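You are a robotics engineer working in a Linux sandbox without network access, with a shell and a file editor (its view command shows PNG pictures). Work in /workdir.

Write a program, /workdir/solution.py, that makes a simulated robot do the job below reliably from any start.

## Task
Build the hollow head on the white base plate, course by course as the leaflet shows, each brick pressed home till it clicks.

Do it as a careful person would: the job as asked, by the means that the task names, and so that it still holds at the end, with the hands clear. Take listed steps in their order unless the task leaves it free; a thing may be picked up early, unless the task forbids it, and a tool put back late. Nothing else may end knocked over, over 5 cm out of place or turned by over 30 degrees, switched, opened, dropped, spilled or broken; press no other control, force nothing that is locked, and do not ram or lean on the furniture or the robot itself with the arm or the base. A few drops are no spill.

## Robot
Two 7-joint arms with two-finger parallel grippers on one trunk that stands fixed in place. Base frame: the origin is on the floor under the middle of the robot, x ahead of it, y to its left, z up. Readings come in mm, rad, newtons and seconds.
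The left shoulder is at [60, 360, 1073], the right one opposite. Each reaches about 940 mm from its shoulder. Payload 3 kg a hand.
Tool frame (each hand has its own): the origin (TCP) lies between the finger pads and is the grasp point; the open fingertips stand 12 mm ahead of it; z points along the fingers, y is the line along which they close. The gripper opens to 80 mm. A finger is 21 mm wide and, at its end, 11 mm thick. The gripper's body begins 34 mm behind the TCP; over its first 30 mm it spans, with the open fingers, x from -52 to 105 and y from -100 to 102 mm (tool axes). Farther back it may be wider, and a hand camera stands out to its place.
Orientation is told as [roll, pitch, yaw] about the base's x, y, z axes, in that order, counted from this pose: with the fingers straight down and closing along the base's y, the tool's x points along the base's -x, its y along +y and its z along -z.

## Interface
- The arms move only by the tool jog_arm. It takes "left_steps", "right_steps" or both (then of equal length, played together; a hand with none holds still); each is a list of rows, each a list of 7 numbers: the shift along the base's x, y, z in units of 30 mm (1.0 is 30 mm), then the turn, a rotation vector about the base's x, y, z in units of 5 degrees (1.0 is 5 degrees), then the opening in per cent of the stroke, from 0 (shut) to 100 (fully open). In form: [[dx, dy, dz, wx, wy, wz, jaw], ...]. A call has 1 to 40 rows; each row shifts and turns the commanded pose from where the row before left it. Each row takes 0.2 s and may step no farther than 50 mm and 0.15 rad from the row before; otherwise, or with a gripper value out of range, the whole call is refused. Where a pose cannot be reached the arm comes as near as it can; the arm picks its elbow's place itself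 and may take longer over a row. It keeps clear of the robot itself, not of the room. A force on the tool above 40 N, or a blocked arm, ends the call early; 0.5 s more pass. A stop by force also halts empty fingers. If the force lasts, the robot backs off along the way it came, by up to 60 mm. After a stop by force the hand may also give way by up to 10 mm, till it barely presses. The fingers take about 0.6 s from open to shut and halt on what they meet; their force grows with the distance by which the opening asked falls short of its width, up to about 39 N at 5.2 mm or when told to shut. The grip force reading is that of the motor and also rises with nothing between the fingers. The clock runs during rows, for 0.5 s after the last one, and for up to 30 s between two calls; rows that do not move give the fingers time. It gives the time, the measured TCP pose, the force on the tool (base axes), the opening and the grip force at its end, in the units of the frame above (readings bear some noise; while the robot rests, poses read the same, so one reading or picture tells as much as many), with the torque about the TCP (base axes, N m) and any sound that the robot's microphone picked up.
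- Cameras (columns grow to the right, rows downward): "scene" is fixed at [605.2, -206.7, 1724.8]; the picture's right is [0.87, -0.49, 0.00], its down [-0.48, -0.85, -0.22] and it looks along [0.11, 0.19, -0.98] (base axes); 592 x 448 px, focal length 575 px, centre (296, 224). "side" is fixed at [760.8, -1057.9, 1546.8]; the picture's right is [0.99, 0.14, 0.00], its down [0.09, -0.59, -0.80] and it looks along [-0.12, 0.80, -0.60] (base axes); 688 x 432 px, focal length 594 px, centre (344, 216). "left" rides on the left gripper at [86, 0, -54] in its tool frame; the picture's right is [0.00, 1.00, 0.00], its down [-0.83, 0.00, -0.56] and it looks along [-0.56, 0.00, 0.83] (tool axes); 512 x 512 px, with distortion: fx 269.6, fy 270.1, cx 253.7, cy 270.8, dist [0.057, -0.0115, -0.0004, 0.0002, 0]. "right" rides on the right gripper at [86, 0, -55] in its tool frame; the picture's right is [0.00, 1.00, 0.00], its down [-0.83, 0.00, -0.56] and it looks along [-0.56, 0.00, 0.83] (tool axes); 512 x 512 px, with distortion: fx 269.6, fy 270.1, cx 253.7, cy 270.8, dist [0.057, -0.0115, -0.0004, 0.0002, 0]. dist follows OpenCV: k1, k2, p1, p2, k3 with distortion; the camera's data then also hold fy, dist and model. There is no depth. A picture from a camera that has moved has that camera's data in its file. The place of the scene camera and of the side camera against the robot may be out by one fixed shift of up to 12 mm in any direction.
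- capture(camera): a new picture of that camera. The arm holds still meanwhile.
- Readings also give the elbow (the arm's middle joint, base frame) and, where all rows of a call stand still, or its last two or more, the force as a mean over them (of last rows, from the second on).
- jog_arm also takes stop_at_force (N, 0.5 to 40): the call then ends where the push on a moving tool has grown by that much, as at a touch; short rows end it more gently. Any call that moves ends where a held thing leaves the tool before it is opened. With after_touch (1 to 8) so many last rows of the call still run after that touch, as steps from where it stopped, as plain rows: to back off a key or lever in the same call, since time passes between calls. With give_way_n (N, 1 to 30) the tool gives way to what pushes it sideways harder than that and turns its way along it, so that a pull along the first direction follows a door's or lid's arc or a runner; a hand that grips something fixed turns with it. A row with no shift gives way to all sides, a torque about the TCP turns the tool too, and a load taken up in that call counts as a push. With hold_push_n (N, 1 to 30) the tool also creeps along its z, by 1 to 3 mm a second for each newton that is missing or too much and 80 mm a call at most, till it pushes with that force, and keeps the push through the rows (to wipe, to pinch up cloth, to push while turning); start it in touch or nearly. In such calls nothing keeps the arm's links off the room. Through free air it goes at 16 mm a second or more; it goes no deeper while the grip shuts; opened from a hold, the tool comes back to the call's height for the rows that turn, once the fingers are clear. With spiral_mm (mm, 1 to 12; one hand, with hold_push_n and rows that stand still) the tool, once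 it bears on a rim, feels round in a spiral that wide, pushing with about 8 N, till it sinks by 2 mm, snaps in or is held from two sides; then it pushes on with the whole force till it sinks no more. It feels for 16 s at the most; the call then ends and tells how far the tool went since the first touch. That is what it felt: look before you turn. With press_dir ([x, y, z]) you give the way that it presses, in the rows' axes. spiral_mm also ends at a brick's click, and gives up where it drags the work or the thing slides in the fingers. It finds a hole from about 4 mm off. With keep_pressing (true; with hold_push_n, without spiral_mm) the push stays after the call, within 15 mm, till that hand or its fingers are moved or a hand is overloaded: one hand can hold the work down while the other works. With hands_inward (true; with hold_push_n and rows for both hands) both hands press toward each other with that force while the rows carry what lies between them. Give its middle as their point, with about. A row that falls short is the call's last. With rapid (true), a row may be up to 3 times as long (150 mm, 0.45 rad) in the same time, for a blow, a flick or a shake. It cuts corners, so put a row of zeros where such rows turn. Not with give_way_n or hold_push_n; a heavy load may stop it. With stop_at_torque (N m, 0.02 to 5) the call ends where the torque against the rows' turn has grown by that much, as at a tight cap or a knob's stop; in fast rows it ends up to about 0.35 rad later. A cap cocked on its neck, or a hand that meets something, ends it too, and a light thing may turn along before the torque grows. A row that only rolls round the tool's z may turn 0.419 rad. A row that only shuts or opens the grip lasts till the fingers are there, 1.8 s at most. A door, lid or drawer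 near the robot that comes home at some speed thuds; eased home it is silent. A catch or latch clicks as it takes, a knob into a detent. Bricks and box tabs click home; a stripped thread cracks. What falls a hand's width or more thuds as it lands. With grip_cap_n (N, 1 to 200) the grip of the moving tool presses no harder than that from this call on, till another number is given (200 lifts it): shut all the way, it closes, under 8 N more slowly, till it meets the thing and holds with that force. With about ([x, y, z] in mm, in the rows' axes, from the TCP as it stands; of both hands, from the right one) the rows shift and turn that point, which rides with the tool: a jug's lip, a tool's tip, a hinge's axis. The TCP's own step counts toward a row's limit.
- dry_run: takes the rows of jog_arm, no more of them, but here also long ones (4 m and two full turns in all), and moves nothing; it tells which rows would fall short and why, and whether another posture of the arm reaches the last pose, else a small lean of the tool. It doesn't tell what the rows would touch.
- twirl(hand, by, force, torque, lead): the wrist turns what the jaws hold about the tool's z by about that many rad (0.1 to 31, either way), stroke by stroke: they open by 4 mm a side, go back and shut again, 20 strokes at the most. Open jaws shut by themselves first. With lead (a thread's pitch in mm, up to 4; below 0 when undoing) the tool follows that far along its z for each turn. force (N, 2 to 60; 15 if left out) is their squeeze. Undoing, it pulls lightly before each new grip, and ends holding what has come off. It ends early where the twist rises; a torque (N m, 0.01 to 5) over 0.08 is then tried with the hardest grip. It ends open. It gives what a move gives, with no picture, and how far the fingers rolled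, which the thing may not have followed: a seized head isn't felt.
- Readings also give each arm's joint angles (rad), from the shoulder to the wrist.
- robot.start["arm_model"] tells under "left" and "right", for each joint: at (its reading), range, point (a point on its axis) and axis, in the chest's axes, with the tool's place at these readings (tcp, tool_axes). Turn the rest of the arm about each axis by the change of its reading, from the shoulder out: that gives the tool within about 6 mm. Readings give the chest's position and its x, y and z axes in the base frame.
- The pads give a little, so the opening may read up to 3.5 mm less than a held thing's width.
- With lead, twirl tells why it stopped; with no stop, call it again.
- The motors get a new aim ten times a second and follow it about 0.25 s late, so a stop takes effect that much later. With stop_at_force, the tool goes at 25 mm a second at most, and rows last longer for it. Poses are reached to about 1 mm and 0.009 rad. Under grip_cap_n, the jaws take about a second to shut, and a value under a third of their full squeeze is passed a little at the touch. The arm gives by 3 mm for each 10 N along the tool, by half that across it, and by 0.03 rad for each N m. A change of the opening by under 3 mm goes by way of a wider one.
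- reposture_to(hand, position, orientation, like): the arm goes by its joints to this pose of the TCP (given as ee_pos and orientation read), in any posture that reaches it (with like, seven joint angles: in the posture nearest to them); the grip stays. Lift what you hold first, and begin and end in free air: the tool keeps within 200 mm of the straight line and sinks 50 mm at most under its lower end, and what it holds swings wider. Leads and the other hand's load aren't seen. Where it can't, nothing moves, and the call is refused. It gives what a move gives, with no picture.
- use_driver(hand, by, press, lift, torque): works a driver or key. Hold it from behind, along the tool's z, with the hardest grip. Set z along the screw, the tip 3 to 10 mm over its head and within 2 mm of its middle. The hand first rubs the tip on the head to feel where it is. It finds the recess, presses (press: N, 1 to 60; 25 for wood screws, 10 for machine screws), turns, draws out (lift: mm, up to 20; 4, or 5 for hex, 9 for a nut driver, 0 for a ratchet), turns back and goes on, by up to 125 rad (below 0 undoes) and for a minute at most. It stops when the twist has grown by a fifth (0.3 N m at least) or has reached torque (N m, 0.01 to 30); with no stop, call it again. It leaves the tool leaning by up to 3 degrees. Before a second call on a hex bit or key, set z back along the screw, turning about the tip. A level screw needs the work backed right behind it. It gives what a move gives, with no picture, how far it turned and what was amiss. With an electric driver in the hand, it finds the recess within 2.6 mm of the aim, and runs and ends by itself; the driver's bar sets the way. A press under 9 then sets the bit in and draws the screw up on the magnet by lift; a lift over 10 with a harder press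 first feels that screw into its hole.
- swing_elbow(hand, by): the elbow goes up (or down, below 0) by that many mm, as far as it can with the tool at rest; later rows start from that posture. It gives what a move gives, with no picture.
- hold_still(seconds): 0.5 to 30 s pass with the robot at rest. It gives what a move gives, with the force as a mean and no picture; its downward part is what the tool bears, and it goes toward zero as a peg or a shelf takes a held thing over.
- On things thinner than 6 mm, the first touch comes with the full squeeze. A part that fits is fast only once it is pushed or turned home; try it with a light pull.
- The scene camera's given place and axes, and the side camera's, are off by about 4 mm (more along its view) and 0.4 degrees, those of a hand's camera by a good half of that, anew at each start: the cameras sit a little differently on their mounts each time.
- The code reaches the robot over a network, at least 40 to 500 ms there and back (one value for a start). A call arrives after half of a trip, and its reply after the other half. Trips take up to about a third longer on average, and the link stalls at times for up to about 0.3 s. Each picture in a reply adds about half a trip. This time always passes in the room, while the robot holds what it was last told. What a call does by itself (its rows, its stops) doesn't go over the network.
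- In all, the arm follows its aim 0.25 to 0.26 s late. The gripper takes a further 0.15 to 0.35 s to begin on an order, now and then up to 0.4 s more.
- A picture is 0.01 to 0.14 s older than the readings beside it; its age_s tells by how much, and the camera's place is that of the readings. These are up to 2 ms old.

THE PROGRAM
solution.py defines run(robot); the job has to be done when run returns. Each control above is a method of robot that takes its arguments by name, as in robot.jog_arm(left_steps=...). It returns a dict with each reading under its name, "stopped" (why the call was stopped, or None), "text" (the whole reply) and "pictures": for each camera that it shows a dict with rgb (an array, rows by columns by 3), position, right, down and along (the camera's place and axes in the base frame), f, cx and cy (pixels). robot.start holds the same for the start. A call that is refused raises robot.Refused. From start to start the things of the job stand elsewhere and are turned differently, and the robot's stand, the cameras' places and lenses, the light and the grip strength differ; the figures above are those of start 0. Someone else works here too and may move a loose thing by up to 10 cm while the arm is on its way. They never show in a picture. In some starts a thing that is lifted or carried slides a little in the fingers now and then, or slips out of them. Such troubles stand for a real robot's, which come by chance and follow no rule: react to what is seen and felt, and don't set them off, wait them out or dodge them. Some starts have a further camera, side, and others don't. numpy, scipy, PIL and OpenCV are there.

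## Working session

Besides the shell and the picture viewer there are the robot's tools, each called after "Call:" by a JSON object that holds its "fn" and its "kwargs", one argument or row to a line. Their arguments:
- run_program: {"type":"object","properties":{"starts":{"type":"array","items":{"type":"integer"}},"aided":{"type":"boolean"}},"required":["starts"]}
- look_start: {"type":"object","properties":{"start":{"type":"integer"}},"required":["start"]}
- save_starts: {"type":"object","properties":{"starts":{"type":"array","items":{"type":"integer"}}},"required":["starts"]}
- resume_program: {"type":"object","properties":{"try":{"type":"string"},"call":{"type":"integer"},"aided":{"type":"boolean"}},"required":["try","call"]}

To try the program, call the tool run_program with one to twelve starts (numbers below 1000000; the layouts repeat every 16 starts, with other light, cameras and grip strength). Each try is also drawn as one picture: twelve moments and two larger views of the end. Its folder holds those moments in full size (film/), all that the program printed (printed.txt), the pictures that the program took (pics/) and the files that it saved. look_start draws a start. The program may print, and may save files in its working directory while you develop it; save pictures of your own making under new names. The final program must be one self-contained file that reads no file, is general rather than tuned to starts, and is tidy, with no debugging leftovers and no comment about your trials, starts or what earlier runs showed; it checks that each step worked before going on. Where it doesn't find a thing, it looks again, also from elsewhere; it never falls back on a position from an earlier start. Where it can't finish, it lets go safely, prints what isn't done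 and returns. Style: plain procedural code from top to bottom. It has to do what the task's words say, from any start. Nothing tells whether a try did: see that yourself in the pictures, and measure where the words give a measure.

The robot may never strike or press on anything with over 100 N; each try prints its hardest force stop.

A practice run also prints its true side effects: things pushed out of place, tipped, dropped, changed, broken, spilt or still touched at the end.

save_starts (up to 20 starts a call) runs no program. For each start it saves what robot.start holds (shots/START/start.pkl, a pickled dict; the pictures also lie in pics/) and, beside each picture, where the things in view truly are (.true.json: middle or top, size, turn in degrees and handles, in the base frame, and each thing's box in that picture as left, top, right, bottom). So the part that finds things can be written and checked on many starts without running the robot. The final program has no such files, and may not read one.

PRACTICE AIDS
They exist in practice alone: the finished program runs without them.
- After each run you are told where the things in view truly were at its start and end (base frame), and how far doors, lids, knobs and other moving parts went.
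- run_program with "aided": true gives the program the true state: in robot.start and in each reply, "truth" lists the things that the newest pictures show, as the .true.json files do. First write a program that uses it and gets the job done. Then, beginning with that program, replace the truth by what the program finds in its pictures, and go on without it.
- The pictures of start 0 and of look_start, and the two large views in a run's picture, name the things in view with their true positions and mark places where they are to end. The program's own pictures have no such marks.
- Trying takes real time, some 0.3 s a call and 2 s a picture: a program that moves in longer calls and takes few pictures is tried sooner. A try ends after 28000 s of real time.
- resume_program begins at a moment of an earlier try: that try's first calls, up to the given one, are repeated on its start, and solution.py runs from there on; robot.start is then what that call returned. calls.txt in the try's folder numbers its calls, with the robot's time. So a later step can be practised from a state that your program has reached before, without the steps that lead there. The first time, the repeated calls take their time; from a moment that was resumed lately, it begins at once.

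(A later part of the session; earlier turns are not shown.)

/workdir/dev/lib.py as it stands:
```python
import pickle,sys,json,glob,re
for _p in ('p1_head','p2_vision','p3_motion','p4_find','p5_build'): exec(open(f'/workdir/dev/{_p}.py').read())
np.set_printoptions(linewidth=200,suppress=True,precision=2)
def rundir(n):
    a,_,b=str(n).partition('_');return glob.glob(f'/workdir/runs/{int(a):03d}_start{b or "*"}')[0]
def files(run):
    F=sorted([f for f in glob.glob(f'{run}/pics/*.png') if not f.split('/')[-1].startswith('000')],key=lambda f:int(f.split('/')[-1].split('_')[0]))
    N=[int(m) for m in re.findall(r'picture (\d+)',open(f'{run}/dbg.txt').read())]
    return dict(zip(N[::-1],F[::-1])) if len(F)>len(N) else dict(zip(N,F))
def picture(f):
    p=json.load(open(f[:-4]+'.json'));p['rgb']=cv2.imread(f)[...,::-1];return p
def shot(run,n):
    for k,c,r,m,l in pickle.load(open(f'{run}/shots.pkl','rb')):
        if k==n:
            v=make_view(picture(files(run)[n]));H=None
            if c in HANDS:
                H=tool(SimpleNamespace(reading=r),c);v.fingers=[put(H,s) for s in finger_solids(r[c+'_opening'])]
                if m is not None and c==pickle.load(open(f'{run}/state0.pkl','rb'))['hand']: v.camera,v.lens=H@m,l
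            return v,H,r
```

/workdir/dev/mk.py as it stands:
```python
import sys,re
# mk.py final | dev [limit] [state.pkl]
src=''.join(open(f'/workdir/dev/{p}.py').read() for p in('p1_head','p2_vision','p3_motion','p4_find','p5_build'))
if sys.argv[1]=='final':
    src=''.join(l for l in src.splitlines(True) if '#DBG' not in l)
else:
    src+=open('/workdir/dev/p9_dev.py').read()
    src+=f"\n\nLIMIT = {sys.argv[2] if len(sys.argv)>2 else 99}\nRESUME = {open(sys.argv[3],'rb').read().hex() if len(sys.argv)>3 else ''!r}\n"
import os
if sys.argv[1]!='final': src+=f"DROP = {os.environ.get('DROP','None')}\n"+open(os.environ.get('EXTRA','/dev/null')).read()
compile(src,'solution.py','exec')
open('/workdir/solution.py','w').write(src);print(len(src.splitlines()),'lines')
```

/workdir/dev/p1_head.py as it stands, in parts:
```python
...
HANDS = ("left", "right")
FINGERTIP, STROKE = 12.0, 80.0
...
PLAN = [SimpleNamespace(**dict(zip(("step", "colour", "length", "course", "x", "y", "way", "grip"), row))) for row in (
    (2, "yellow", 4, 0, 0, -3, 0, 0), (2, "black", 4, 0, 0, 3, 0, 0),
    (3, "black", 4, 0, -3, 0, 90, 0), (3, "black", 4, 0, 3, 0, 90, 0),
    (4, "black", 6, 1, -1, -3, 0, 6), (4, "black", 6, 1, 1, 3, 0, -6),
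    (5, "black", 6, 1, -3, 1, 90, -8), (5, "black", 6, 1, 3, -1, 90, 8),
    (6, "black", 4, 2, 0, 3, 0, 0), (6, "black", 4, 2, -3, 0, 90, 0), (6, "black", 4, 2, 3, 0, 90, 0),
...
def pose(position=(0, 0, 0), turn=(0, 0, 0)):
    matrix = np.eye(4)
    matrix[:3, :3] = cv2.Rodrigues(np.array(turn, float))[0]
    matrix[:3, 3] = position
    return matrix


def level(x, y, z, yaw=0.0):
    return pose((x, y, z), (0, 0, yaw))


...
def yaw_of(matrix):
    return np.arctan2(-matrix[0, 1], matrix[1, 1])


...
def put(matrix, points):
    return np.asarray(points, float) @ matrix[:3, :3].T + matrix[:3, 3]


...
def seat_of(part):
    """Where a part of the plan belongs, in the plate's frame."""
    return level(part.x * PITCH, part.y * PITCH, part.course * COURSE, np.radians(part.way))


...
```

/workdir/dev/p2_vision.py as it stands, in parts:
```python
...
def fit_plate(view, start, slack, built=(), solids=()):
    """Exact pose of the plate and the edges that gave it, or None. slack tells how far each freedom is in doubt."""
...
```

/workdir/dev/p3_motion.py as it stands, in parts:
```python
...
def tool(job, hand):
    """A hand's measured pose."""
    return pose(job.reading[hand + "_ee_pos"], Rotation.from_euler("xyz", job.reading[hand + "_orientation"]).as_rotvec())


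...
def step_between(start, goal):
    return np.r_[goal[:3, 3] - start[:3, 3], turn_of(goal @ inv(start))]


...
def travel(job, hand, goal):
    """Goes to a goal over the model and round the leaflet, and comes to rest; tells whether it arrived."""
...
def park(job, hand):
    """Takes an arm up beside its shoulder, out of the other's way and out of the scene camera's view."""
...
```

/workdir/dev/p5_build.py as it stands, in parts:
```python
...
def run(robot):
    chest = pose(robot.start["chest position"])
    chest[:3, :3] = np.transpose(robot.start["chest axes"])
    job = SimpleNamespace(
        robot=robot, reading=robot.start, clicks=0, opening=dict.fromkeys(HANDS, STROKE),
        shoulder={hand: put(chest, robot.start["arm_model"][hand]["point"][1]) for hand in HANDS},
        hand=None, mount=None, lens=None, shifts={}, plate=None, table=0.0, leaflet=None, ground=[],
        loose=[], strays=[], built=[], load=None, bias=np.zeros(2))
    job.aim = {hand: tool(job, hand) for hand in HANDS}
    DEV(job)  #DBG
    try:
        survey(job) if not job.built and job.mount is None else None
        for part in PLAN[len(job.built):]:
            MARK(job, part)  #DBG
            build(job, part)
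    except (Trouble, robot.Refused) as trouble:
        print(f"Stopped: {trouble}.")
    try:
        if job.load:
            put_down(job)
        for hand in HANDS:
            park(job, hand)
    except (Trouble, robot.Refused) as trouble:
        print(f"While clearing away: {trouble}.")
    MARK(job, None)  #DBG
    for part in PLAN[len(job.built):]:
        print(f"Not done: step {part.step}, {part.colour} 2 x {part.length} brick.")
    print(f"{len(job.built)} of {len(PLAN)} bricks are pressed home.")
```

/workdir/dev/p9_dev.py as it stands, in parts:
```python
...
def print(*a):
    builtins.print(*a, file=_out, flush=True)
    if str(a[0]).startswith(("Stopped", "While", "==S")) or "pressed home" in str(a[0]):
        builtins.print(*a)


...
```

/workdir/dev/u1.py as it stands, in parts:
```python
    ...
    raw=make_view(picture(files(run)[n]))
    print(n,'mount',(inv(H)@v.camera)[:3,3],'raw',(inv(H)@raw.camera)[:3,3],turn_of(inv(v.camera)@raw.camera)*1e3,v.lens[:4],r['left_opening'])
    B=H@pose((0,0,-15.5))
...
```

View /workdir/view/a.png

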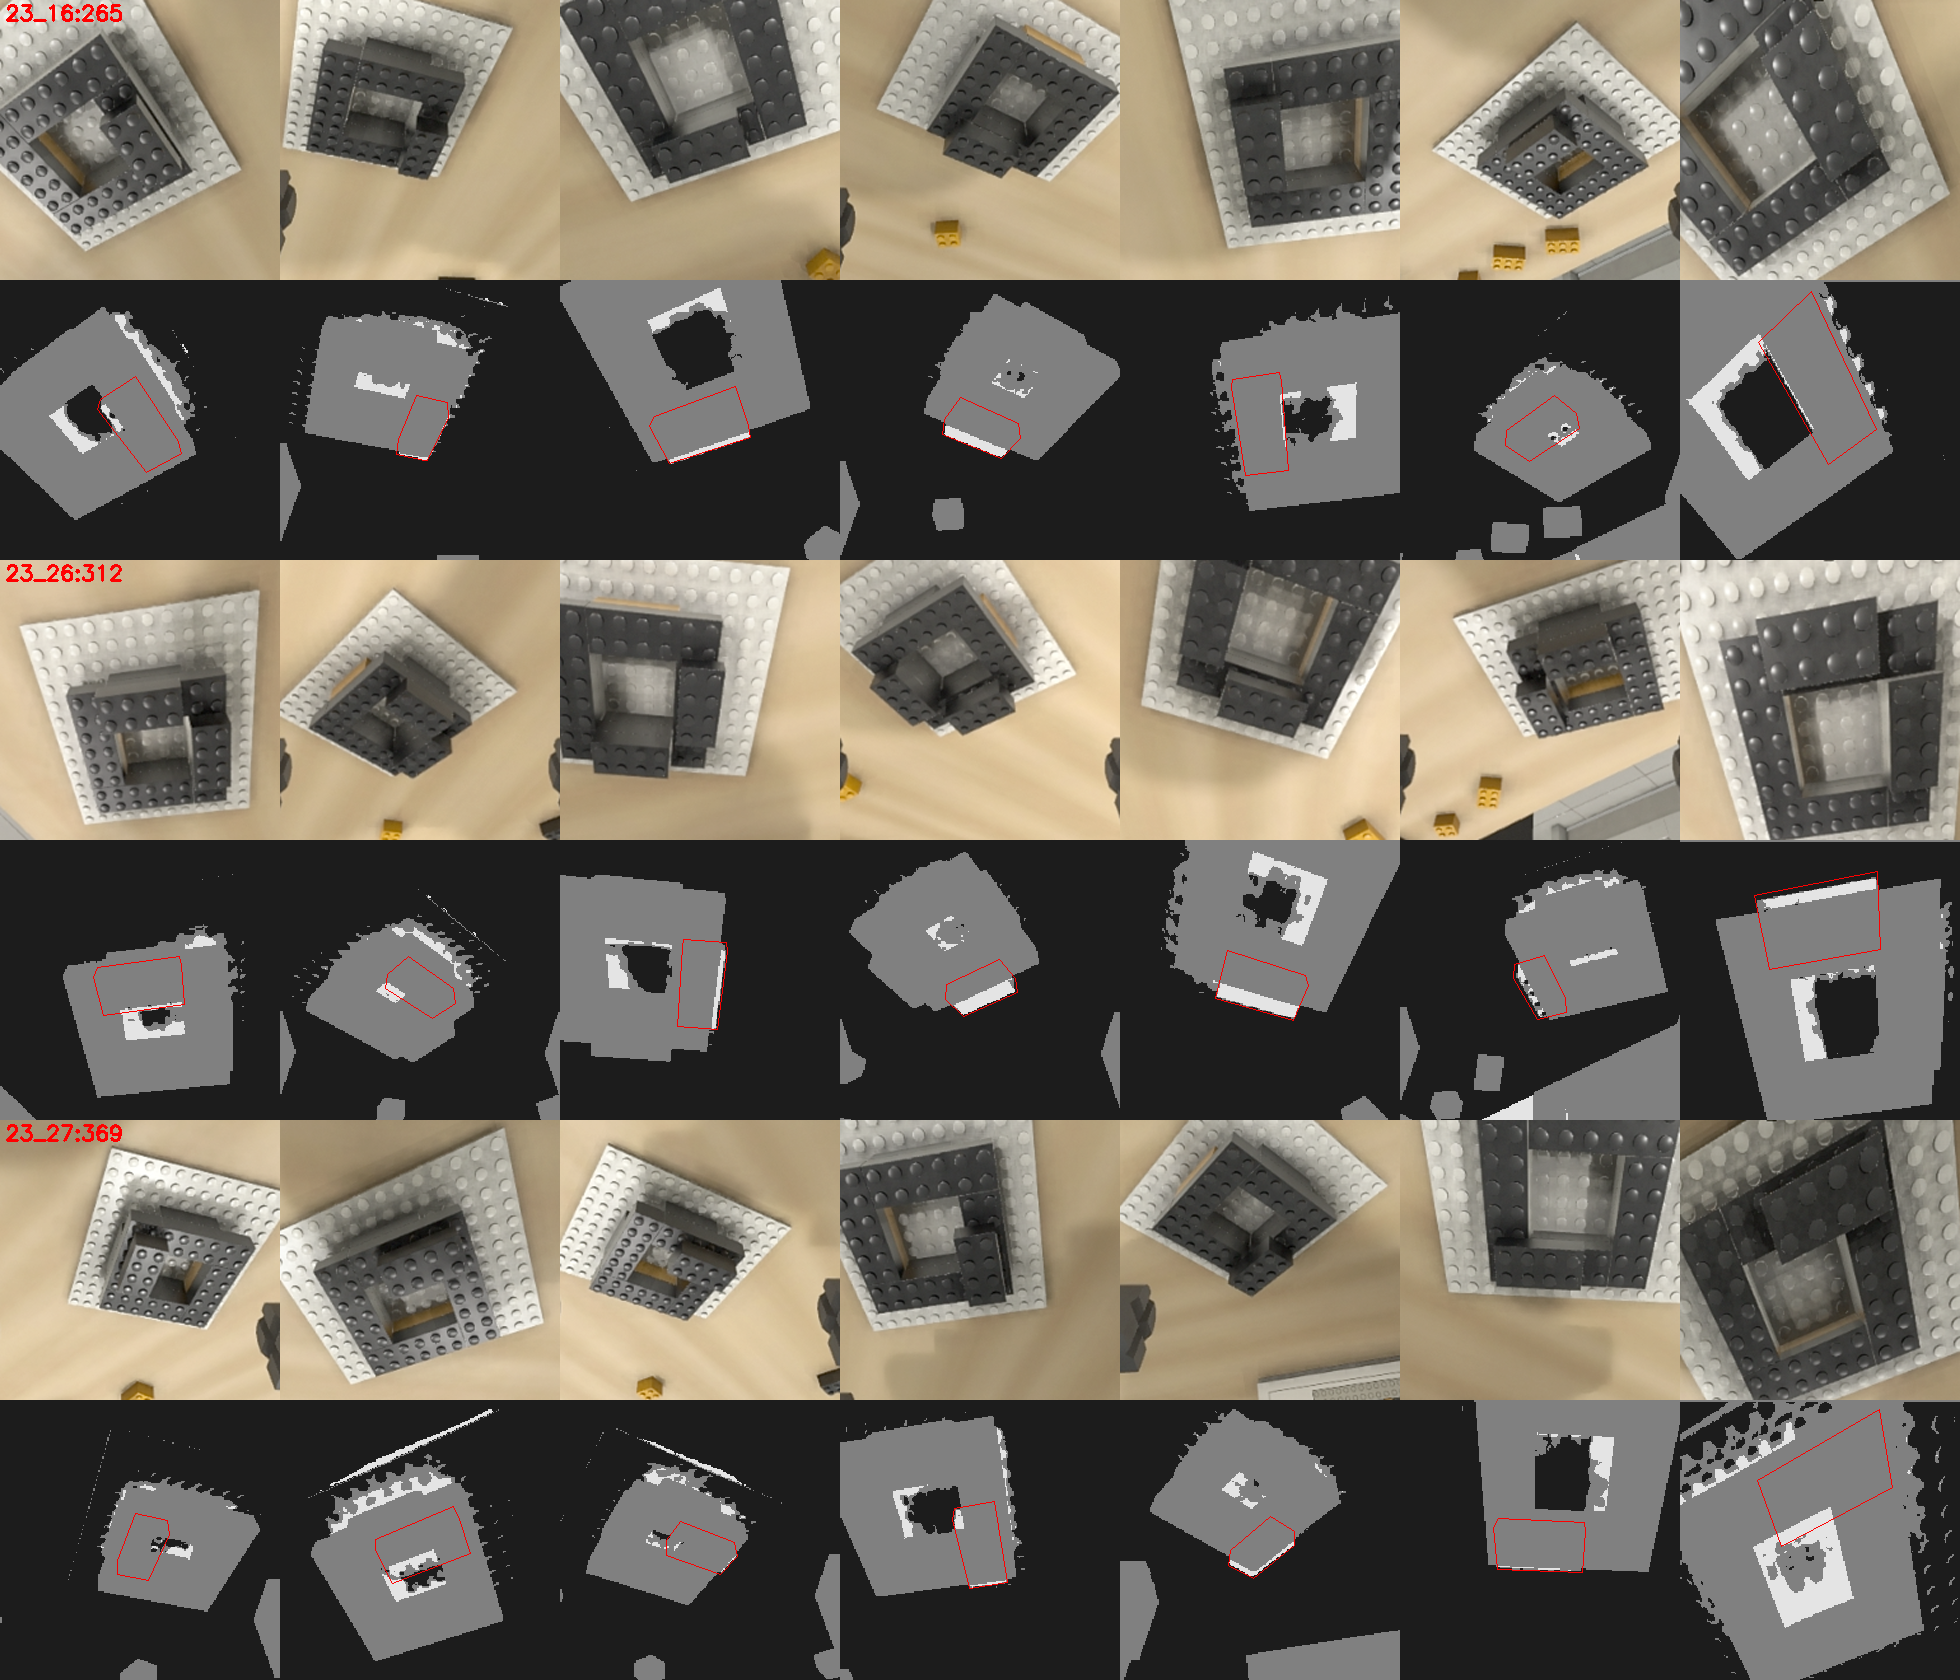

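```bash
cd /workdir/runs; echo 23; awk '/== part 12/,/== part 13/' 023_start23/dbg.txt | grep -vE "^   plate|picture|settled|short|elbow|chest" | cut -c1-170 | head -80; echo ...; tail -n 75 023_start23/dbg.txt | grep -vE "^   plate|settled|short|elbow|chest" | cut -c1-170
```

```text
23
== part 12 yellow 2 call 484 t 910.9 loose 5 14:49:15
  seen yellow 2 [707.94 -69.62] 59.3 0.49
  gripped left 34.0 14.7 24.6 [  3.64   0.17 -15.23] 0
  plate [550.08   5.19] -37.45 end -0.06000000000000316
   ! dev drop None
search plate (array([541.  ,  10.  , 743.07]), np.float64(144.0))
  plate [542.26  10.23] -37.09 end -1.3400000000000043
  plate [542.1   10.41] -37.01 end -1.2600000000000042
    off [-0.75 -0.13  2.1 ] [-2.91  2.92 -0.62] [-1.02 -0.11  3.83] [542.34   9.42]
    off [-0.29 -0.14  1.69] [-2.9   3.11  0.59] [-1.66  0.2   3.81] [543.66   9.71]
    off [-0.26 -0.13  1.86] [ 1.45 -7.67  0.82] [0.   0.04 0.86] [543.26  10.29]
    off [-0.29 -0.1   1.84] [-2.61  3.57 -0.68] [ 0.55 -0.17  2.18] [542.84  10.22]
    off [-0.28 -0.13  1.77] [ 2.1  -7.54 -3.43] [-0.43  0.54  3.52] [543.88  11.13]
    off [-0.28 -0.12  1.73] [-1.21 -1.71 -0.76] [ 0.49 -0.01  3.33] [543.7   10.89]
    off [-0.29 -0.11  1.73] [-1.29 -1.7  -0.96] [ 0.3  -0.02  3.74] [543.8   10.89]
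    off [-0.29 -0.13  1.77] [-0.34 -0.33 -0.83] [-0.92  0.48  3.86] [543.99  10.73]
    off [-0.3  -0.12  1.77] [ 0.12  0.34 -1.86] [-0.32  0.82  2.62] [543.35  11.23]
    off [-0.3  -0.1   1.76] [-0.16 -0.53 -1.99] [ 0.43 -0.25  2.53] [543.88  12.12]
    off [-0.29 -0.11  1.72] [ 0.15 -0.02 -2.5 ] [ 0.59 -0.43  1.41] [542.56  11.51]
    off [-0.29 -0.13  1.68] [2.   4.24 1.42] [-1.22  0.61  4.39] [543.55  12.08]
    off [-0.25 -0.13  1.69] [ 1.92  4.72 -1.28] [-0.56  0.18  2.63] [543.55  11.56]
    off [-0.29 -0.11  1.79] [-1.94 -3.72 -1.8 ] [0.05 0.66 2.54] [543.28  12.41]
    off [-0.26 -0.13  1.71] [ 1.46  5.15 -1.95] [-0.71  0.13  2.79] [543.96  12.57]
    off [-0.27 -0.13  1.71] [-2.5  -3.77 -1.4 ] [-1.15 -0.42  2.97] [544.06  12.91]
    off [-0.28 -0.13  1.7 ] [-2.26 -3.44 -2.56] [-0.31  0.5   2.81] [543.34  12.02]
    off [-0.28 -0.12  1.76] [ 1.28  4.89 -2.06] [-0.44  0.24  2.34] [543.17  13.19]
    off [-0.27 -0.11  1.73] [ 1.1   4.86 -3.07] [-0.18  0.36  2.22] [543.74  14.18]
    off [-0.28 -0.13  1.7 ] [-2.17 -2.99 -2.45] [-1.26  0.63  3.61] [543.33  13.42]
    off [-0.29 -0.11  1.78] [-2.08 -3.05 -2.33] [-0.92  0.56  3.08] [543.65  14.51]
    off [-0.28 -0.14  1.74] [-2.36 -3.06 -3.29] [-1.09  0.62  3.92] [544.2   14.63]
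    off [-0.31 -0.09  1.81] [ 9.7   0.83 -2.45] [ 0.21 -0.25  1.83] [543.3   13.58]
    off [-0.29 -0.11  1.78] [ 1.4   5.47 -3.11] [-0.87  0.    2.67] [543.38  15.18]
    off [-0.29 -0.11  1.75] [-2.77 -3.68 -3.6 ] [0.59 0.06 3.59] [543.05  14.03]
  put down at [630.42 -55.05 755.5 ]
   ! stopped in row 12 (left hand): the force on the tool passed its limit at 40 N (the readings are from after the stop); the commanded pose is now the measured one None
  lost it [632.1 -53.7 763.3]
  stray 579 yellow 2 [632.1 -53.7] views [567, 569, 571, 573, 575, 577, 579] truth [([636.0, -52.0, 746.0], 16.0, -32.0, 0)]
  stray fit [635.98 -51.89 744.68] [ 0.12 -0.02 59.14] cover 301.19773447020015 gap -0.01201285242098038
  gripped left 33.80399898982489 14.7 24.1 [ -0.59  -0.5  -15.14] 0.0
  put down at [632.77 -52.55 755.01]
  seen yellow 2 [628.56 -52.64] 57.0 0.44
  gripped left 34.0 14.7 23.6 [ -3.77   1.04 -15.44] 0
  plate [543.21  16.39] -34.49 end -0.2200000000000033
    off [ 5.23 -2.32  1.79] [ 1.31  6.03 -3.77] [ 0.25 -0.4   2.26] [543.3   16.51]
    off [ 0.26 -0.61  1.61] [0.74 2.96 0.35] [-0.65  0.64  4.14] [543.87  17.21]
    off [0.06 0.16 1.29] [ 0.81  5.28 -3.29] [0.09 0.22 2.06] [542.6   17.02]
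    press [-0.93  0.77 -4.  ] [0.13 0.04 0.83] [-3.63 -3.58 -5.32] [ 1.86 -2.25  9.15]
   ! None click
    press [-1.6   1.17 -8.  ] [-0.09  0.02 -0.57] [ 0.25 -4.99 -3.32] [ 0.16  2.05 16.37]
    eased [-1.14 -0.57 -0.08] [-0.16 -0.12  0.29]
  clicked; bias [ 0.   -0.01]
== part 13 black 2 call 611 t 1149.4 loose 5 14:55:52
...
  picture 710 left
  picture 712 left
  picture 714 left
  picture 716 left
  stray 716 black 2 [ 264.09 -163.38] views [704, 706, 708, 710, 712, 714, 716] truth []
  stray fit [ 306.34 -223.73  745.36] [  -0.56    4.62 -172.75] cover 23.431521774182983 gap -0.005651877328091359
  picture 718 left
  seen black 2 [308.   159.34] 20.2 0.31
  gripped left 34.0 14.7 23.8 [  0.73  -0.83 -18.63] 0
  picture 730 left
  plate [541.28  19.63] -34.64 end -0.6600000000000037
   ! dev drop None
  picture 737 left
    off [-0.68 -4.74  9.97] [-3.15 -1.66 -3.75] [-1.13  1.09  4.22] [542.79  19.73]
  picture 740 left
  plate [542.9   19.71] -34.7 end -0.7400000000000038
   ! stopped in row 4 (left hand): the force on the tool changed by as much as was asked; the commanded pose now lies on the row's line, as far along as the tool got None
  put down at [620.5 -65.  758.5]
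   ! stopped in row 12 (left hand): the force on the tool changed by as much as was asked; the commanded pose now lies on the row's line, as far along as the tool got Non
  picture 749 left
  seen black 2 [622.69 -65.14] 145.5 0.27
  gripped left 34.0 15.1 23.8 [ -0.81   0.28 -18.22] 0
  picture 754 left
  plate [544.3   18.05] -34.5 end -0.06000000000000316
  picture 759 left
    off [ 2.91 -2.74 11.37] [-2.13 -5.64  2.23] [ 0.77 -0.46  2.49] [544.27  18.21]
  picture 761 left
    off [0.72 0.75 9.58] [-2.06 -5.73  2.19] [-0.09 -0.08  2.09] [544.28  17.99]
  picture 763 left
    off [-0.52  0.89  9.52] [3.02 3.76 2.07] [-0.79  1.07  4.04] [544.52  17.95]
  picture 765 left
    off [-0.24  0.75  8.39] [2.32 3.97 2.65] [ 0.16 -0.1  -0.24] [544.31  18.1 ]
  picture 767 left
    off [ 0.04 -0.92  3.43] [-0.25 -1.87  6.84] [-1.7  0.9  1.9] [543.15  18.56]
   ! stopped in row 2 (left hand): the force on the tool changed by as much as was asked; the commanded pose now lies on the row's line, as far along as the tool got None
  picture 772 left
    press [-0.52  0.41 -4.  ] [ 0.57 -0.04  1.73] [-1.65  1.13  1.  ] [ 0.95 -0.06  3.59]
    press [-1.33  1.13 -8.  ] [ 0.13 -0.1   1.73] [-5.04 -3.82 -1.01] [ 1.72 -1.73 11.15]
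    press [ -2.02   1.61 -12.  ] [ 0.27 -0.12  1.63] [ 1.65 -1.13 -1.  ] [-0.31  0.61 19.57]
    press [ -3.02   2.43 -16.  ] [ 0.27 -0.12  1.53] [ 1.34 -3.35 -1.  ] [-0.76  1.76 27.78]
    press [ -3.99   3.36 -19.62] [0.3  0.01 1.53] [-6.91  2.29  5.99] [-1.24 -0.1  33.51]
    press [ -4.44   3.54 -20.71] [ 0.41 -0.15  1.53] [ 1.13  1.65 -3.  ] [-2.65  1.38 38.03]
    eased [-0.3   0.7   1.83] [-0.1   0.1   0.54]
Stopped: the brick between the eyes did not click.
left 266 [2.93 6.02 7.26] [ 1.5   0.2  -0.22]
Not done: step 7, black 2 x 2 brick.
Not done: step 8, black 2 x 4 brick.
Not done: step 8, black 2 x 4 brick.
Not done: step 9, yellow 2 x 3 brick.
Not done: step 9, yellow 2 x 3 brick.
13 of 18 bricks are pressed home.
```

```bash
cd /workdir/runs; echo 24; awk '/== part 10/,/ZZ/' 023_start24/dbg.txt | grep -vE "^   plate|settled|short|elbow|chest" | cut -c1-170 | head -90
```

```text
24
== part 10 black 4 call 398 t 689.0 loose 8 14:44:22
  picture 400 right
  seen black 4 [455.95  89.2 ] 84.0 0.32
  gripped right 34.0 14.5 43.5 [  0.36   0.42 -16.1 ] 0
  picture 406 right
  plate [652.23 -64.4 ] -55.22 end -0.1000000000000032
   ! dev drop None
  lost it [669.7 -88.8 814.8]
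  picture 413 right
  picture 415 right
  picture 417 right
  picture 419 right
  picture 421 right
  picture 423 right
  picture 425 right
  stray 425 black 4 [669.7 -88.8] views [413, 415, 417, 419, 421, 423, 425] truth []
  stray fit [ 681.23 -106.66  749.97] [-1.7  -0.1  35.74] cover 485.3045902722849 gap 0.006172893959319525
  gripped right 49.82010298471823 31.2 42.7 [ -0.24  -0.25 -14.99] 0.0
  put down at [ 717.63 -156.98  754.99]
  picture 438 right
  seen black 4 [ 716.88 -154.9 ] 30.7 0.19
  gripped right 34.0 14.8 43.3 [  0.82   0.43 -15.3 ] 0
  picture 443 right
  plate [652.69 -64.58] -55.22 end 1.3799999999999981
  picture 445 right
  plate [651.91 -64.32] -55.15 end 1.299999999999998
  picture 449 right
    off [-3.28 -1.6   1.27] [ 3.84  0.42 -2.64] [0.69 0.62 3.33] [652.07 -64.36]
  picture 451 right
    off [-0.64  0.07  1.64] [ 1.87  2.68 -4.07] [-1.17 -0.95  4.42] [652.95 -63.71]
  picture 453 right
    off [-0.11 -0.13  1.63] [2.27 2.05 4.84] [-0.69 -0.31  4.35] [652.98 -63.83]
  picture 455 right
    off [-0.13 -0.45  1.69] [-2.85 -3.6  -3.94] [-0.64 -0.78  3.86] [653.23 -63.73]
  picture 457 right
    off [-1.24 -1.39  1.64] [3.9  2.04 3.79] [-0.3  -0.08  2.13] [653.46 -63.6 ]
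  picture 459 right
    off [-0.58  0.45  1.68] [-2.74 -3.02 -5.13] [0.03 0.8  2.34] [653.18 -63.65]
  picture 461 right
    off [-0.75  0.88  1.63] [2.2  3.4  4.35] [0.16 0.15 1.36] [653.19 -63.72]
  picture 463 right
    off [0.67 0.81 1.68] [-3.43 -2.18 -5.13] [-0.09 -0.12  2.34] [653.61 -63.58]
  picture 465 right
    off [-0.03  0.13  1.61] [0.09 1.76 1.91] [ 0.63 -0.55  2.74] [653.39 -63.67]
  picture 467 right
    off [ 1.19 -1.27  1.6 ] [0.89 1.67 1.44] [0.2  0.22 1.74] [653.56 -63.41]
  picture 469 right
    off [-0.24 -0.14  1.6 ] [-0.17  2.19  1.63] [-0.8  -0.37  4.08] [653.9  -63.39]
  picture 471 right
    off [-0.29 -0.01  1.6 ] [0.25 2.   1.28] [-0.65 -0.17  2.66] [654.   -63.28]
  picture 473 right
    off [-0.6   0.15  1.65] [0.04 1.16 0.79] [-1.2 -0.6  4. ] [654.42 -63.14]
  picture 475 right
    off [-0.29  0.33  1.61] [0.31 1.64 0.89] [0.28 0.12 2.15] [654.28 -63.37]
  picture 477 right
    off [-0.28 -0.84  1.59] [0.47 2.06 1.07] [-0.33 -0.5   2.37] [654.31 -63.22]
  picture 479 right
    off [-0.57 -0.16  1.68] [-6.24 -4.38 -8.24] [ 0.03 -0.07  1.31] [654.36 -63.22]
  picture 481 right
    off [-0.32 -0.04  1.74] [ 4.89 -4.4   0.48] [-0.79 -0.33  3.62] [654.47 -63.2 ]
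  picture 483 right
    off [0.91 0.78 1.63] [0.68 0.67 0.39] [0.47 0.59 3.13] [654.43 -63.04]
  picture 485 right
    off [-0.44 -0.1   1.6 ] [-0.07  2.07  0.68] [-0.14  0.35  2.44] [654.76 -63.23]
  picture 487 right
    off [ 0.71 -0.65  1.6 ] [0.27 1.69 0.42] [ 0.38 -0.32  1.8 ] [654.43 -63.3 ]
  picture 489 right
    off [-0.65  0.58  1.6 ] [0.21 2.13 0.52] [0.19 0.59 2.04] [654.32 -63.38]
  picture 491 right
    off [ 1.36 -0.23  1.7 ] [-1.55 -4.94  0.17] [0.52 0.62 3.4 ] [654.35 -63.62]
  picture 493 right
    off [-0.97  1.42  1.7 ] [-2.17 -4.36 -0.34] [ 0.12 -0.4   0.97] [654.55 -63.59]
  picture 495 right
    off [1.19 0.6  1.64] [2.77 2.13 0.54] [-0.79 -0.35  3.44] [654.82 -63.5 ]
  picture 497 right
    off [-1.59 -0.39  1.65] [ 2.67  1.52 -0.66] [-0.69 -0.69  3.65] [656.1  -63.32]
  picture 500 right
  plate [655.62 -63.57] -55.11 end 0.01999999999999691
  picture 504 right
    off [-1.94 -3.26 -0.09] [ 0.38  3.51 -4.33] [-1.2  -0.22  3.51] [655.73 -63.03]
  put down at [ 715.69 -157.74  754.86]
  picture 511 right
  seen black 4 [ 715.56 -158.38] 27.0 0.13
  gripped right 34.0 14.5 43.0 [ -0.52   0.04 -15.2 ] 0
  picture 518 right
  plate [655.95 -63.17] -55.21 end 0.4599999999999973
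  picture 522 right
    off [-2.59 -3.35 -0.12] [-0.67  4.26 -4.92] [-0.16  0.04  3.72] [656.74 -62.49]
  picture 525 right
  plate [656.4  -62.66] -55.52 end -0.020000000000003126
```

```bash
cd /workdir/dev; python3 - <<'E'
exec(open('lib.py').read())
I=[]
for rn,n in (('23_24',406),('23_24',417),('23_24',443),('23_24',453),('23_24',504),('23_24',518),('23_23',754),('23_23',765),('23_23',767),('23_23',772)):
    i=cv2.imread(files(rundir(rn))[n]);i=(255*(i/255)**.65).astype('u1')
    i=cv2.resize(i[(0 if n in(406,417,443,518,754) else 200):][:300,106:406] if n not in (406,443,518,754,417) else i[40:440,56:456],(500,500),interpolation=cv2.INTER_CUBIC);cv2.putText(i,f'{rn}:{n}',(5,25),0,.8,(0,0,255),2);I.append(i)
I+=[I[0]*0]*2
cv2.imwrite('/workdir/view/a.png',np.vstack([np.hstack(I[k:k+4]) for k in (0,4,8)]))
E
ls ../runs/023_start24 ../runs/023_start24/film
```

```text
../runs/023_start24:
calls.txt
dbg.txt
film
film.png
pics
printed.txt
shots.pkl
solution.py
state0.pkl
state1.pkl
state10.pkl
state2.pkl
state3.pkl
state4.pkl
state5.pkl
state6.pkl
state7.pkl
state8.pkl
state9.pkl
stray253.pkl
stray363.pkl
stray425.pkl

../runs/023_start24/film:
00_0s.png
01_32s.png
02_82s.png
03_122s.png
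04_194s.png
05_272s.png
06_423s.png
07_583s.png
08_721s.png
09_843s.png
10_1039s.png
11_1158s.png
```

View /workdir/view/a.png

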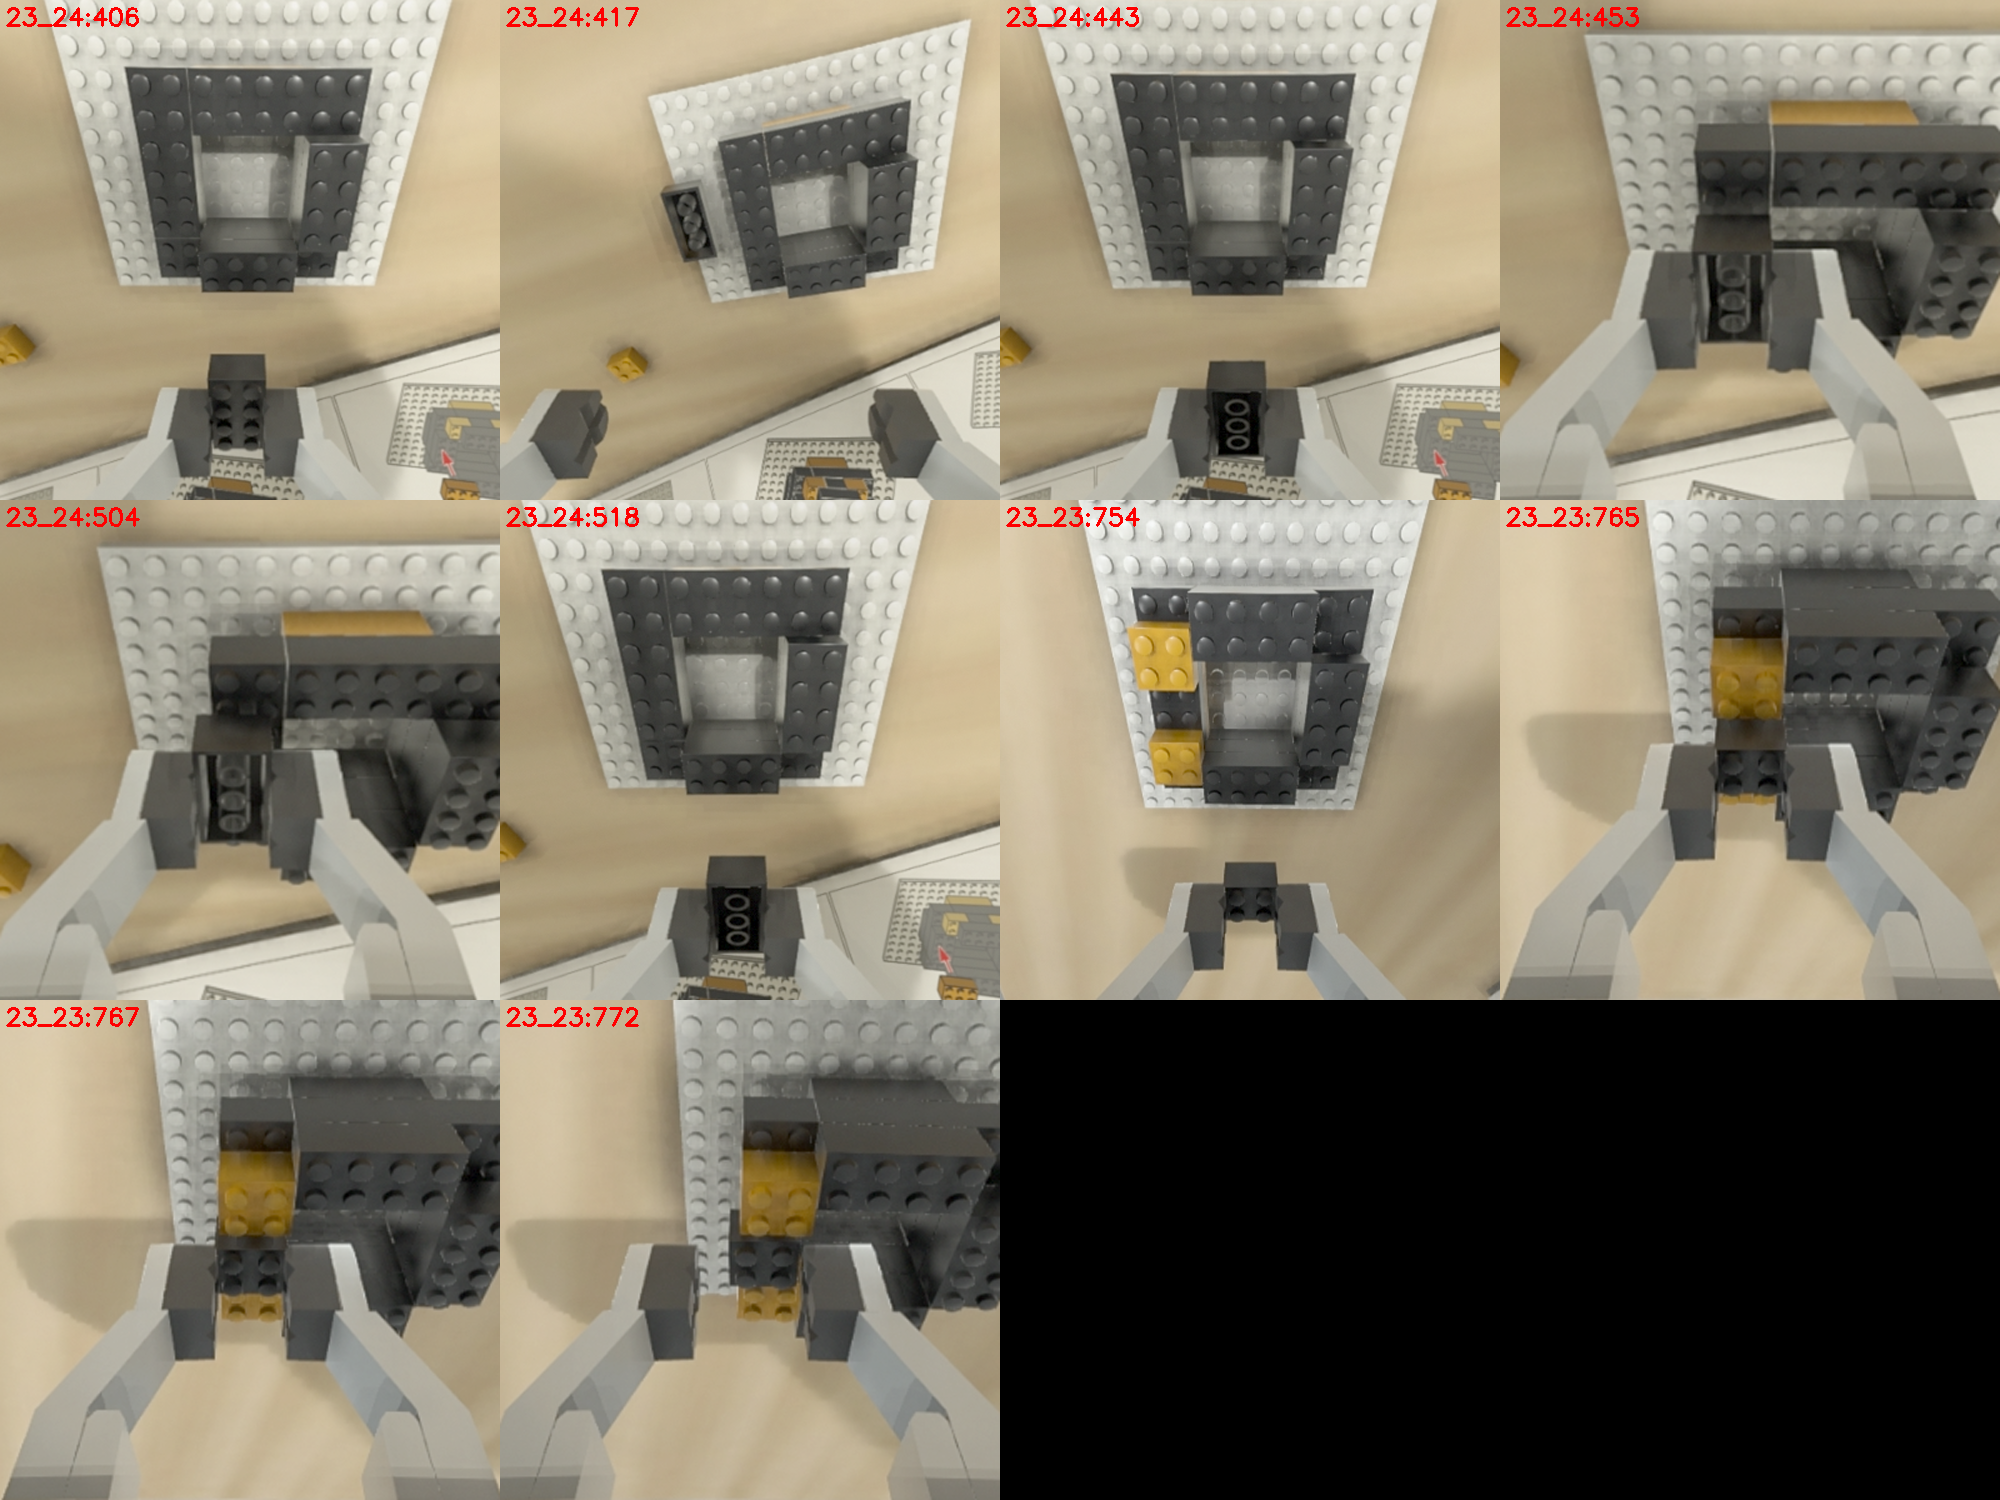

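```bash
cd /workdir/dev; grep -nE "^ *(76[4-9]|77[0-4])\b" ../runs/023_start23/calls.txt | cut -c1-260; python3 - <<'E'
exec(open('lib.py').read())
run=rundir('23_23');st=pickle.load(open(run+'/state13.pkl','rb'));job=SimpleNamespace(**st)
job.plate=level(544.3,18.05,job.plate[2,3],np.radians(-34.5))
for n in (765,767,772):
    v,H,r=shot(run,n);job.reading=r
    e=fit_plate(v,job.plate,np.array([5,5,1,.01,.01,.05]),job.built,[])
    print(n,H[:3,3],np.degrees(yaw_of(H)),r['left_opening'],r['left_ft_force'],None if e is None else (e.pose[:3,3],np.degrees(yaw_of(e.pose)),put(inv(e.pose@seat_of(PLAN[13])),H[:3,3])))
E
for r in ../runs/02[01]_*; do echo $(basename $r); awk '/== part 13/,/== part 14/' $r/dbg.txt | grep -E "^    off|^   ! |press" | tail -n 9 | grep -vE "press" | tail -n 4 | cut -c1-110; done
```

```text
764:764 1454.6 s capture
765:765 1457.0 s jog_arm
766:766 1458.8 s jog_arm
767:767 1460.5 s jog_arm
768:768 1462.2 s jog_arm
769:769 1462.5 s capture
770:770 1465.4 s jog_arm
771:771 1465.7 s capture
772:772 1468.7 s jog_arm
773:773 1468.9 s capture
774:774 1471.9 s jog_arm
   plate [-0.02  0.04 -0.13] [-1.66 -1.59 -2.52] [1.   1.   1.   0.   0.99] 247 0.17
765 [531.5  -1.2 788.9] -34.4922884501464 15.1 [0.1, 0.0, -0.8] (array([544.31,  18.1 , 742.94]), np.float64(-34.644303758946705), array([ 0.51,  0.77, 26.72]))
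   plate [-1.23 -0.23  0.05] [-0.85 -2.39 -5.69] [1.   1.   1.   0.   0.96] 245 0.18
767 [529.4  -2.2 784.1] -34.43476348736247 15.1 [-1.7, 0.9, 1.9] (array([543.15,  18.56, 743.12]), np.float64(-34.82620405701816), array([ 0.66, -0.93, 21.76]))
   plate [-0.88  2.12 -0.07] [ -0.92  -0.75 -26.57] [1.   1.   1.   0.25 0.99] 262 0.2
772 [528.2  -3.9 784. ] -34.43476348736247 23.5 [-0.6, 0.4, 4.1] (array([544.77,  20.29, 743.  ]), np.float64(-36.022310974886715), array([ 0.86, -5.35, 21.77]))
020_start12
    off [ 3.84 -0.95 11.12] [ 3.61 -4.09 -5.64] [-1.47  0.73  4.82] [600.66  46.96]
    off [-0.33  0.49  8.34] [ 4.57 -1.46  2.34] [-0.21 -0.1  -0.13] [600.98  46.86]
    off [-0.08  0.2   3.33] [3.13 0.62 1.5 ] [0.5 0.8 1.2] [600.88  46.86]
   ! None click
020_start14
    off [ 3.45 -0.39 11.3 ] [-3.85  2.01  2.02] [-1.19 -0.36  4.04] [561.44 -40.01]
    off [-0.1  -0.31  8.44] [-2.48  3.02  2.49] [0.1  0.1  0.39] [561.6  -40.04]
    off [-0.14 -0.27  2.91] [-2.45  4.61  2.34] [ 0.   0.  -0.2] [561.35 -39.98]
   ! None click
020_start3
    off [-0.15  0.81  8.57] [-4.62 -1.41 -1.4 ] [-0.21 -0.09  0.16] [535.41 -10.74]
    off [-0.15  0.66  3.24] [-4.32 -2.37 -1.14] [-0.6 -0.9  3.7] [535.56 -10.91]
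   ! stopped in row 1 (right hand): the force on the tool changed by as much as was asked; the commanded pose 
   ! None click
020_start5
    off [ 3.85 -0.41 11.25] [-0.99 -7.09 -4.95] [-0.72 -0.23  2.96] [521.42 -48.19]
    off [ 0.1  -0.56  8.82] [-0.08 -5.11 -4.85] [ 0.02 -0.22 -0.19] [521.22 -48.31]
    off [ 0.08 -0.49  2.97] [ 0.58 -4.97 -5.05] [0.2 0.8 0.3] [521.57 -48.28]
   ! None click
021_start0
    off [ 2.34  0.59 10.87] [ 0.24 -4.95  2.48] [-0.25 -0.31  2.47] [634.03 -92.1 ]
    off [-0.3  -1.5   7.89] [ 0.91 -5.05  5.09] [0.16 0.28 0.1 ] [633.89 -91.41]
    off [-0.19 -0.4   3.29] [ 1.39 -4.21  2.25] [-0.6 -0.5  0.6] [634.26 -91.59]
   ! None click
021_start1
    off [0.57 0.5  9.61] [ 2.68 -3.1   5.64] [-0.92 -0.87  4.77] [624.18 -12.09]
    off [-0.23  0.29  8.42] [-1.28  3.57 -1.1 ] [-0.15 -0.23  0.31] [623.92 -12.01]
    off [-0.12  0.26  3.59] [-1.9   3.36 -1.17] [-0.5 -0.5  1.2] [624.11 -12.22]
   ! None click
021_start10
    off [0.01 0.83 9.11] [ 1.24  0.89 -1.77] [-0.18 -0.07 -0.17] [591.41 -87.96]
    off [0.09 0.23 7.51] [0.82 1.24 1.43] [-0.02 -0.32 -0.23] [591.24 -87.55]
    off [0.07 0.39 3.53] [1.81 0.96 1.52] [ 0.  -0.1  0.5] [591.1  -87.24]
   ! None click
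021_start11
    off [1.55 0.67 9.96] [-0.77  0.72 -0.35] [-0.11  0.38  0.43] [600.21  29.73]
    off [-0.1  -0.25  7.86] [-1.    0.89 -0.88] [ 0.03 -0.01 -0.17] [600.22  29.85]
    off [-0.03 -0.15  4.2 ] [-1.58  1.87 -0.21] [-0.5 -0.2  0.2] [600.12  29.89]
   ! None click
021_start13
021_start15
    off [-1.08  0.26  9.65] [ 3.53  3.25 -1.83] [-0.2   0.36  0.67] [565.28  83.57]
    off [-0.09  0.24  7.97] [ 4.46  3.14 -1.58] [ 0.05  0.03 -0.1 ] [565.29  83.87]
    off [-0.22  0.22  2.87] [ 2.56  3.39 -3.04] [-0.4 -0.8 -0.1] [565.68  83.98]
   ! None click
021_start2
    off [-0.66 -0.08  9.47] [1.57 1.37 5.07] [-0.19 -0.5   3.13] [672.04 112.72]
    off [ 0.02 -0.41  7.64] [-6.14 -0.28 -5.6 ] [ 0.15 -0.11 -0.26] [672.18 112.24]
    off [-0.   -0.46  3.23] [-5.59  0.74 -5.56] [-0.7 -0.1  0.1] [672.25 112.19]
   ! None click
021_start4
    off [ 0.94 -0.38  9.54] [-1.35  0.77 -0.27] [-0.23 -0.94  2.74] [564.5  81.1]
    off [-0.03  0.92  8.13] [-1.96  2.44 -0.76] [ 0.13 -0.03 -0.08] [564.64  81.22]
    off [-0.05  1.01  3.36] [-2.55  1.99 -0.77] [-0.3 -0.8 -0.1] [564.99  81.18]
   ! None click
021_start6
    off [-0.76 -0.51  9.56] [-1.97  2.26  3.64] [-0.29 -0.94  2.92] [551.12  -8.01]
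    off [ 0.02 -0.45  8.69] [-0.28  1.06 -3.71] [-0.13  0.08  0.2 ] [551.45  -7.97]
    off [ 0.14 -0.43  3.72] [-1.06  2.12 -4.01] [-0.1 -0.2 -0.3] [551.55  -7.96]
   ! None click
021_start7
    off [ 3.6  -0.5  11.12] [-9.07 -4.33 -8.49] [-0.9   1.07  4.18] [552.56   2.99]
    off [-0.16  0.48  8.69] [ 0.64 -1.35  0.06] [ 0.1  -0.04 -0.03] [552.66   2.96]
    off [-0.24  0.59  3.43] [ 1.95 -1.92  0.91] [ 0.1  0.2 -0.1] [552.47   2.99]
   ! None click
021_start8
    off [-0.15  0.13  9.  ] [2.38 0.88 2.74] [ 0.05 -0.07 -0.27] [653.32 -62.46]
    off [-0.22  0.03  8.7 ] [2.73 0.66 2.8 ] [-0.03 -0.06 -0.25] [653.35 -62.47]
    off [-0.2   0.42  2.99] [2.49 0.4  2.87] [-0.1  0.4  0.3] [653.52 -62.88]
   ! None click
021_start9
    off [-0.85  0.28  9.56] [0.12 2.64 4.06] [0.13 0.31 1.82] [654.76 128.07]
    off [-0.17 -0.57  8.16] [-0.1   2.61 -5.89] [-0.35  0.04  0.28] [654.87 127.76]
    off [-0.41 -0.81  3.22] [ 0.31  3.04 -1.54] [-0.4 -0.2  0.4] [654.57 128.04]
   ! None click
```

```bash
cd /workdir/dev; cat > x2.py <<'E'

def run(robot):
    chest = pose(robot.start["chest position"])
    chest[:3, :3] = np.transpose(robot.start["chest axes"])
    job = SimpleNamespace(
        robot=robot, reading=robot.start, clicks=0, opening=dict.fromkeys(HANDS, STROKE),
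        shoulder={hand: put(chest, robot.start["arm_model"][hand]["point"][1]) for hand in HANDS},
        hand=None, mount=None, lens=None, shifts={}, plate=level(332, -324, 743), table=740.0, leaflet=None, ground=[],
        loose=[], strays=[], built=[], load=None, bias=np.zeros(2))
    job.aim = {hand: tool(job, hand) for hand in HANDS}
    print(job.shoulder, robot.start["arm_model"]["right"])
    for hand in HANDS:
        park(job, hand)
    print(job.reading["text"])
    job.opening["left"] = 20
    out = []
    S = level(400, -200, 900, -0.9)
    print(travel(job, "left", S), job.reading["text"])
    S = job.aim["left"]
    base = job.shoulder["right"]
    for z in (760, 815, 870):
        for az in (-0.2, 0.15, 0.5, 0.9, 1.3):
            for yaw in np.arange(-230, 40, 30):
                u = np.array([np.cos(az), np.sin(az), 0])
                P = [level(*(base + r * u)[:2], z, np.radians(yaw)) for r in np.arange(360, 60, -10)]
                mid = level(*P[0][:2, 3], 900, (np.radians(yaw) - 0.9) / 2)
                poses = [mid] + P
                steps = [step_between(*p) for p in zip([S] + poses, poses)]
                rows = [[*s[:3] / 30, *np.degrees(s[3:]) / 5, 25] for s in steps]
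                try:
                    t = robot.dry_run(left_steps=np.array(rows).tolist())["text"]
                except Exception as e:
                    t = "EXC " + str(e)
                print(z, az, yaw, t[:420].replace("\n", " | "))
                out.append((z, az, yaw, t))
    pickle.dump((out, job.shoulder), open("probe.pkl", "wb"))
E
EXTRA=x2.py python3 mk.py dev
```

```text
1509 lines
```

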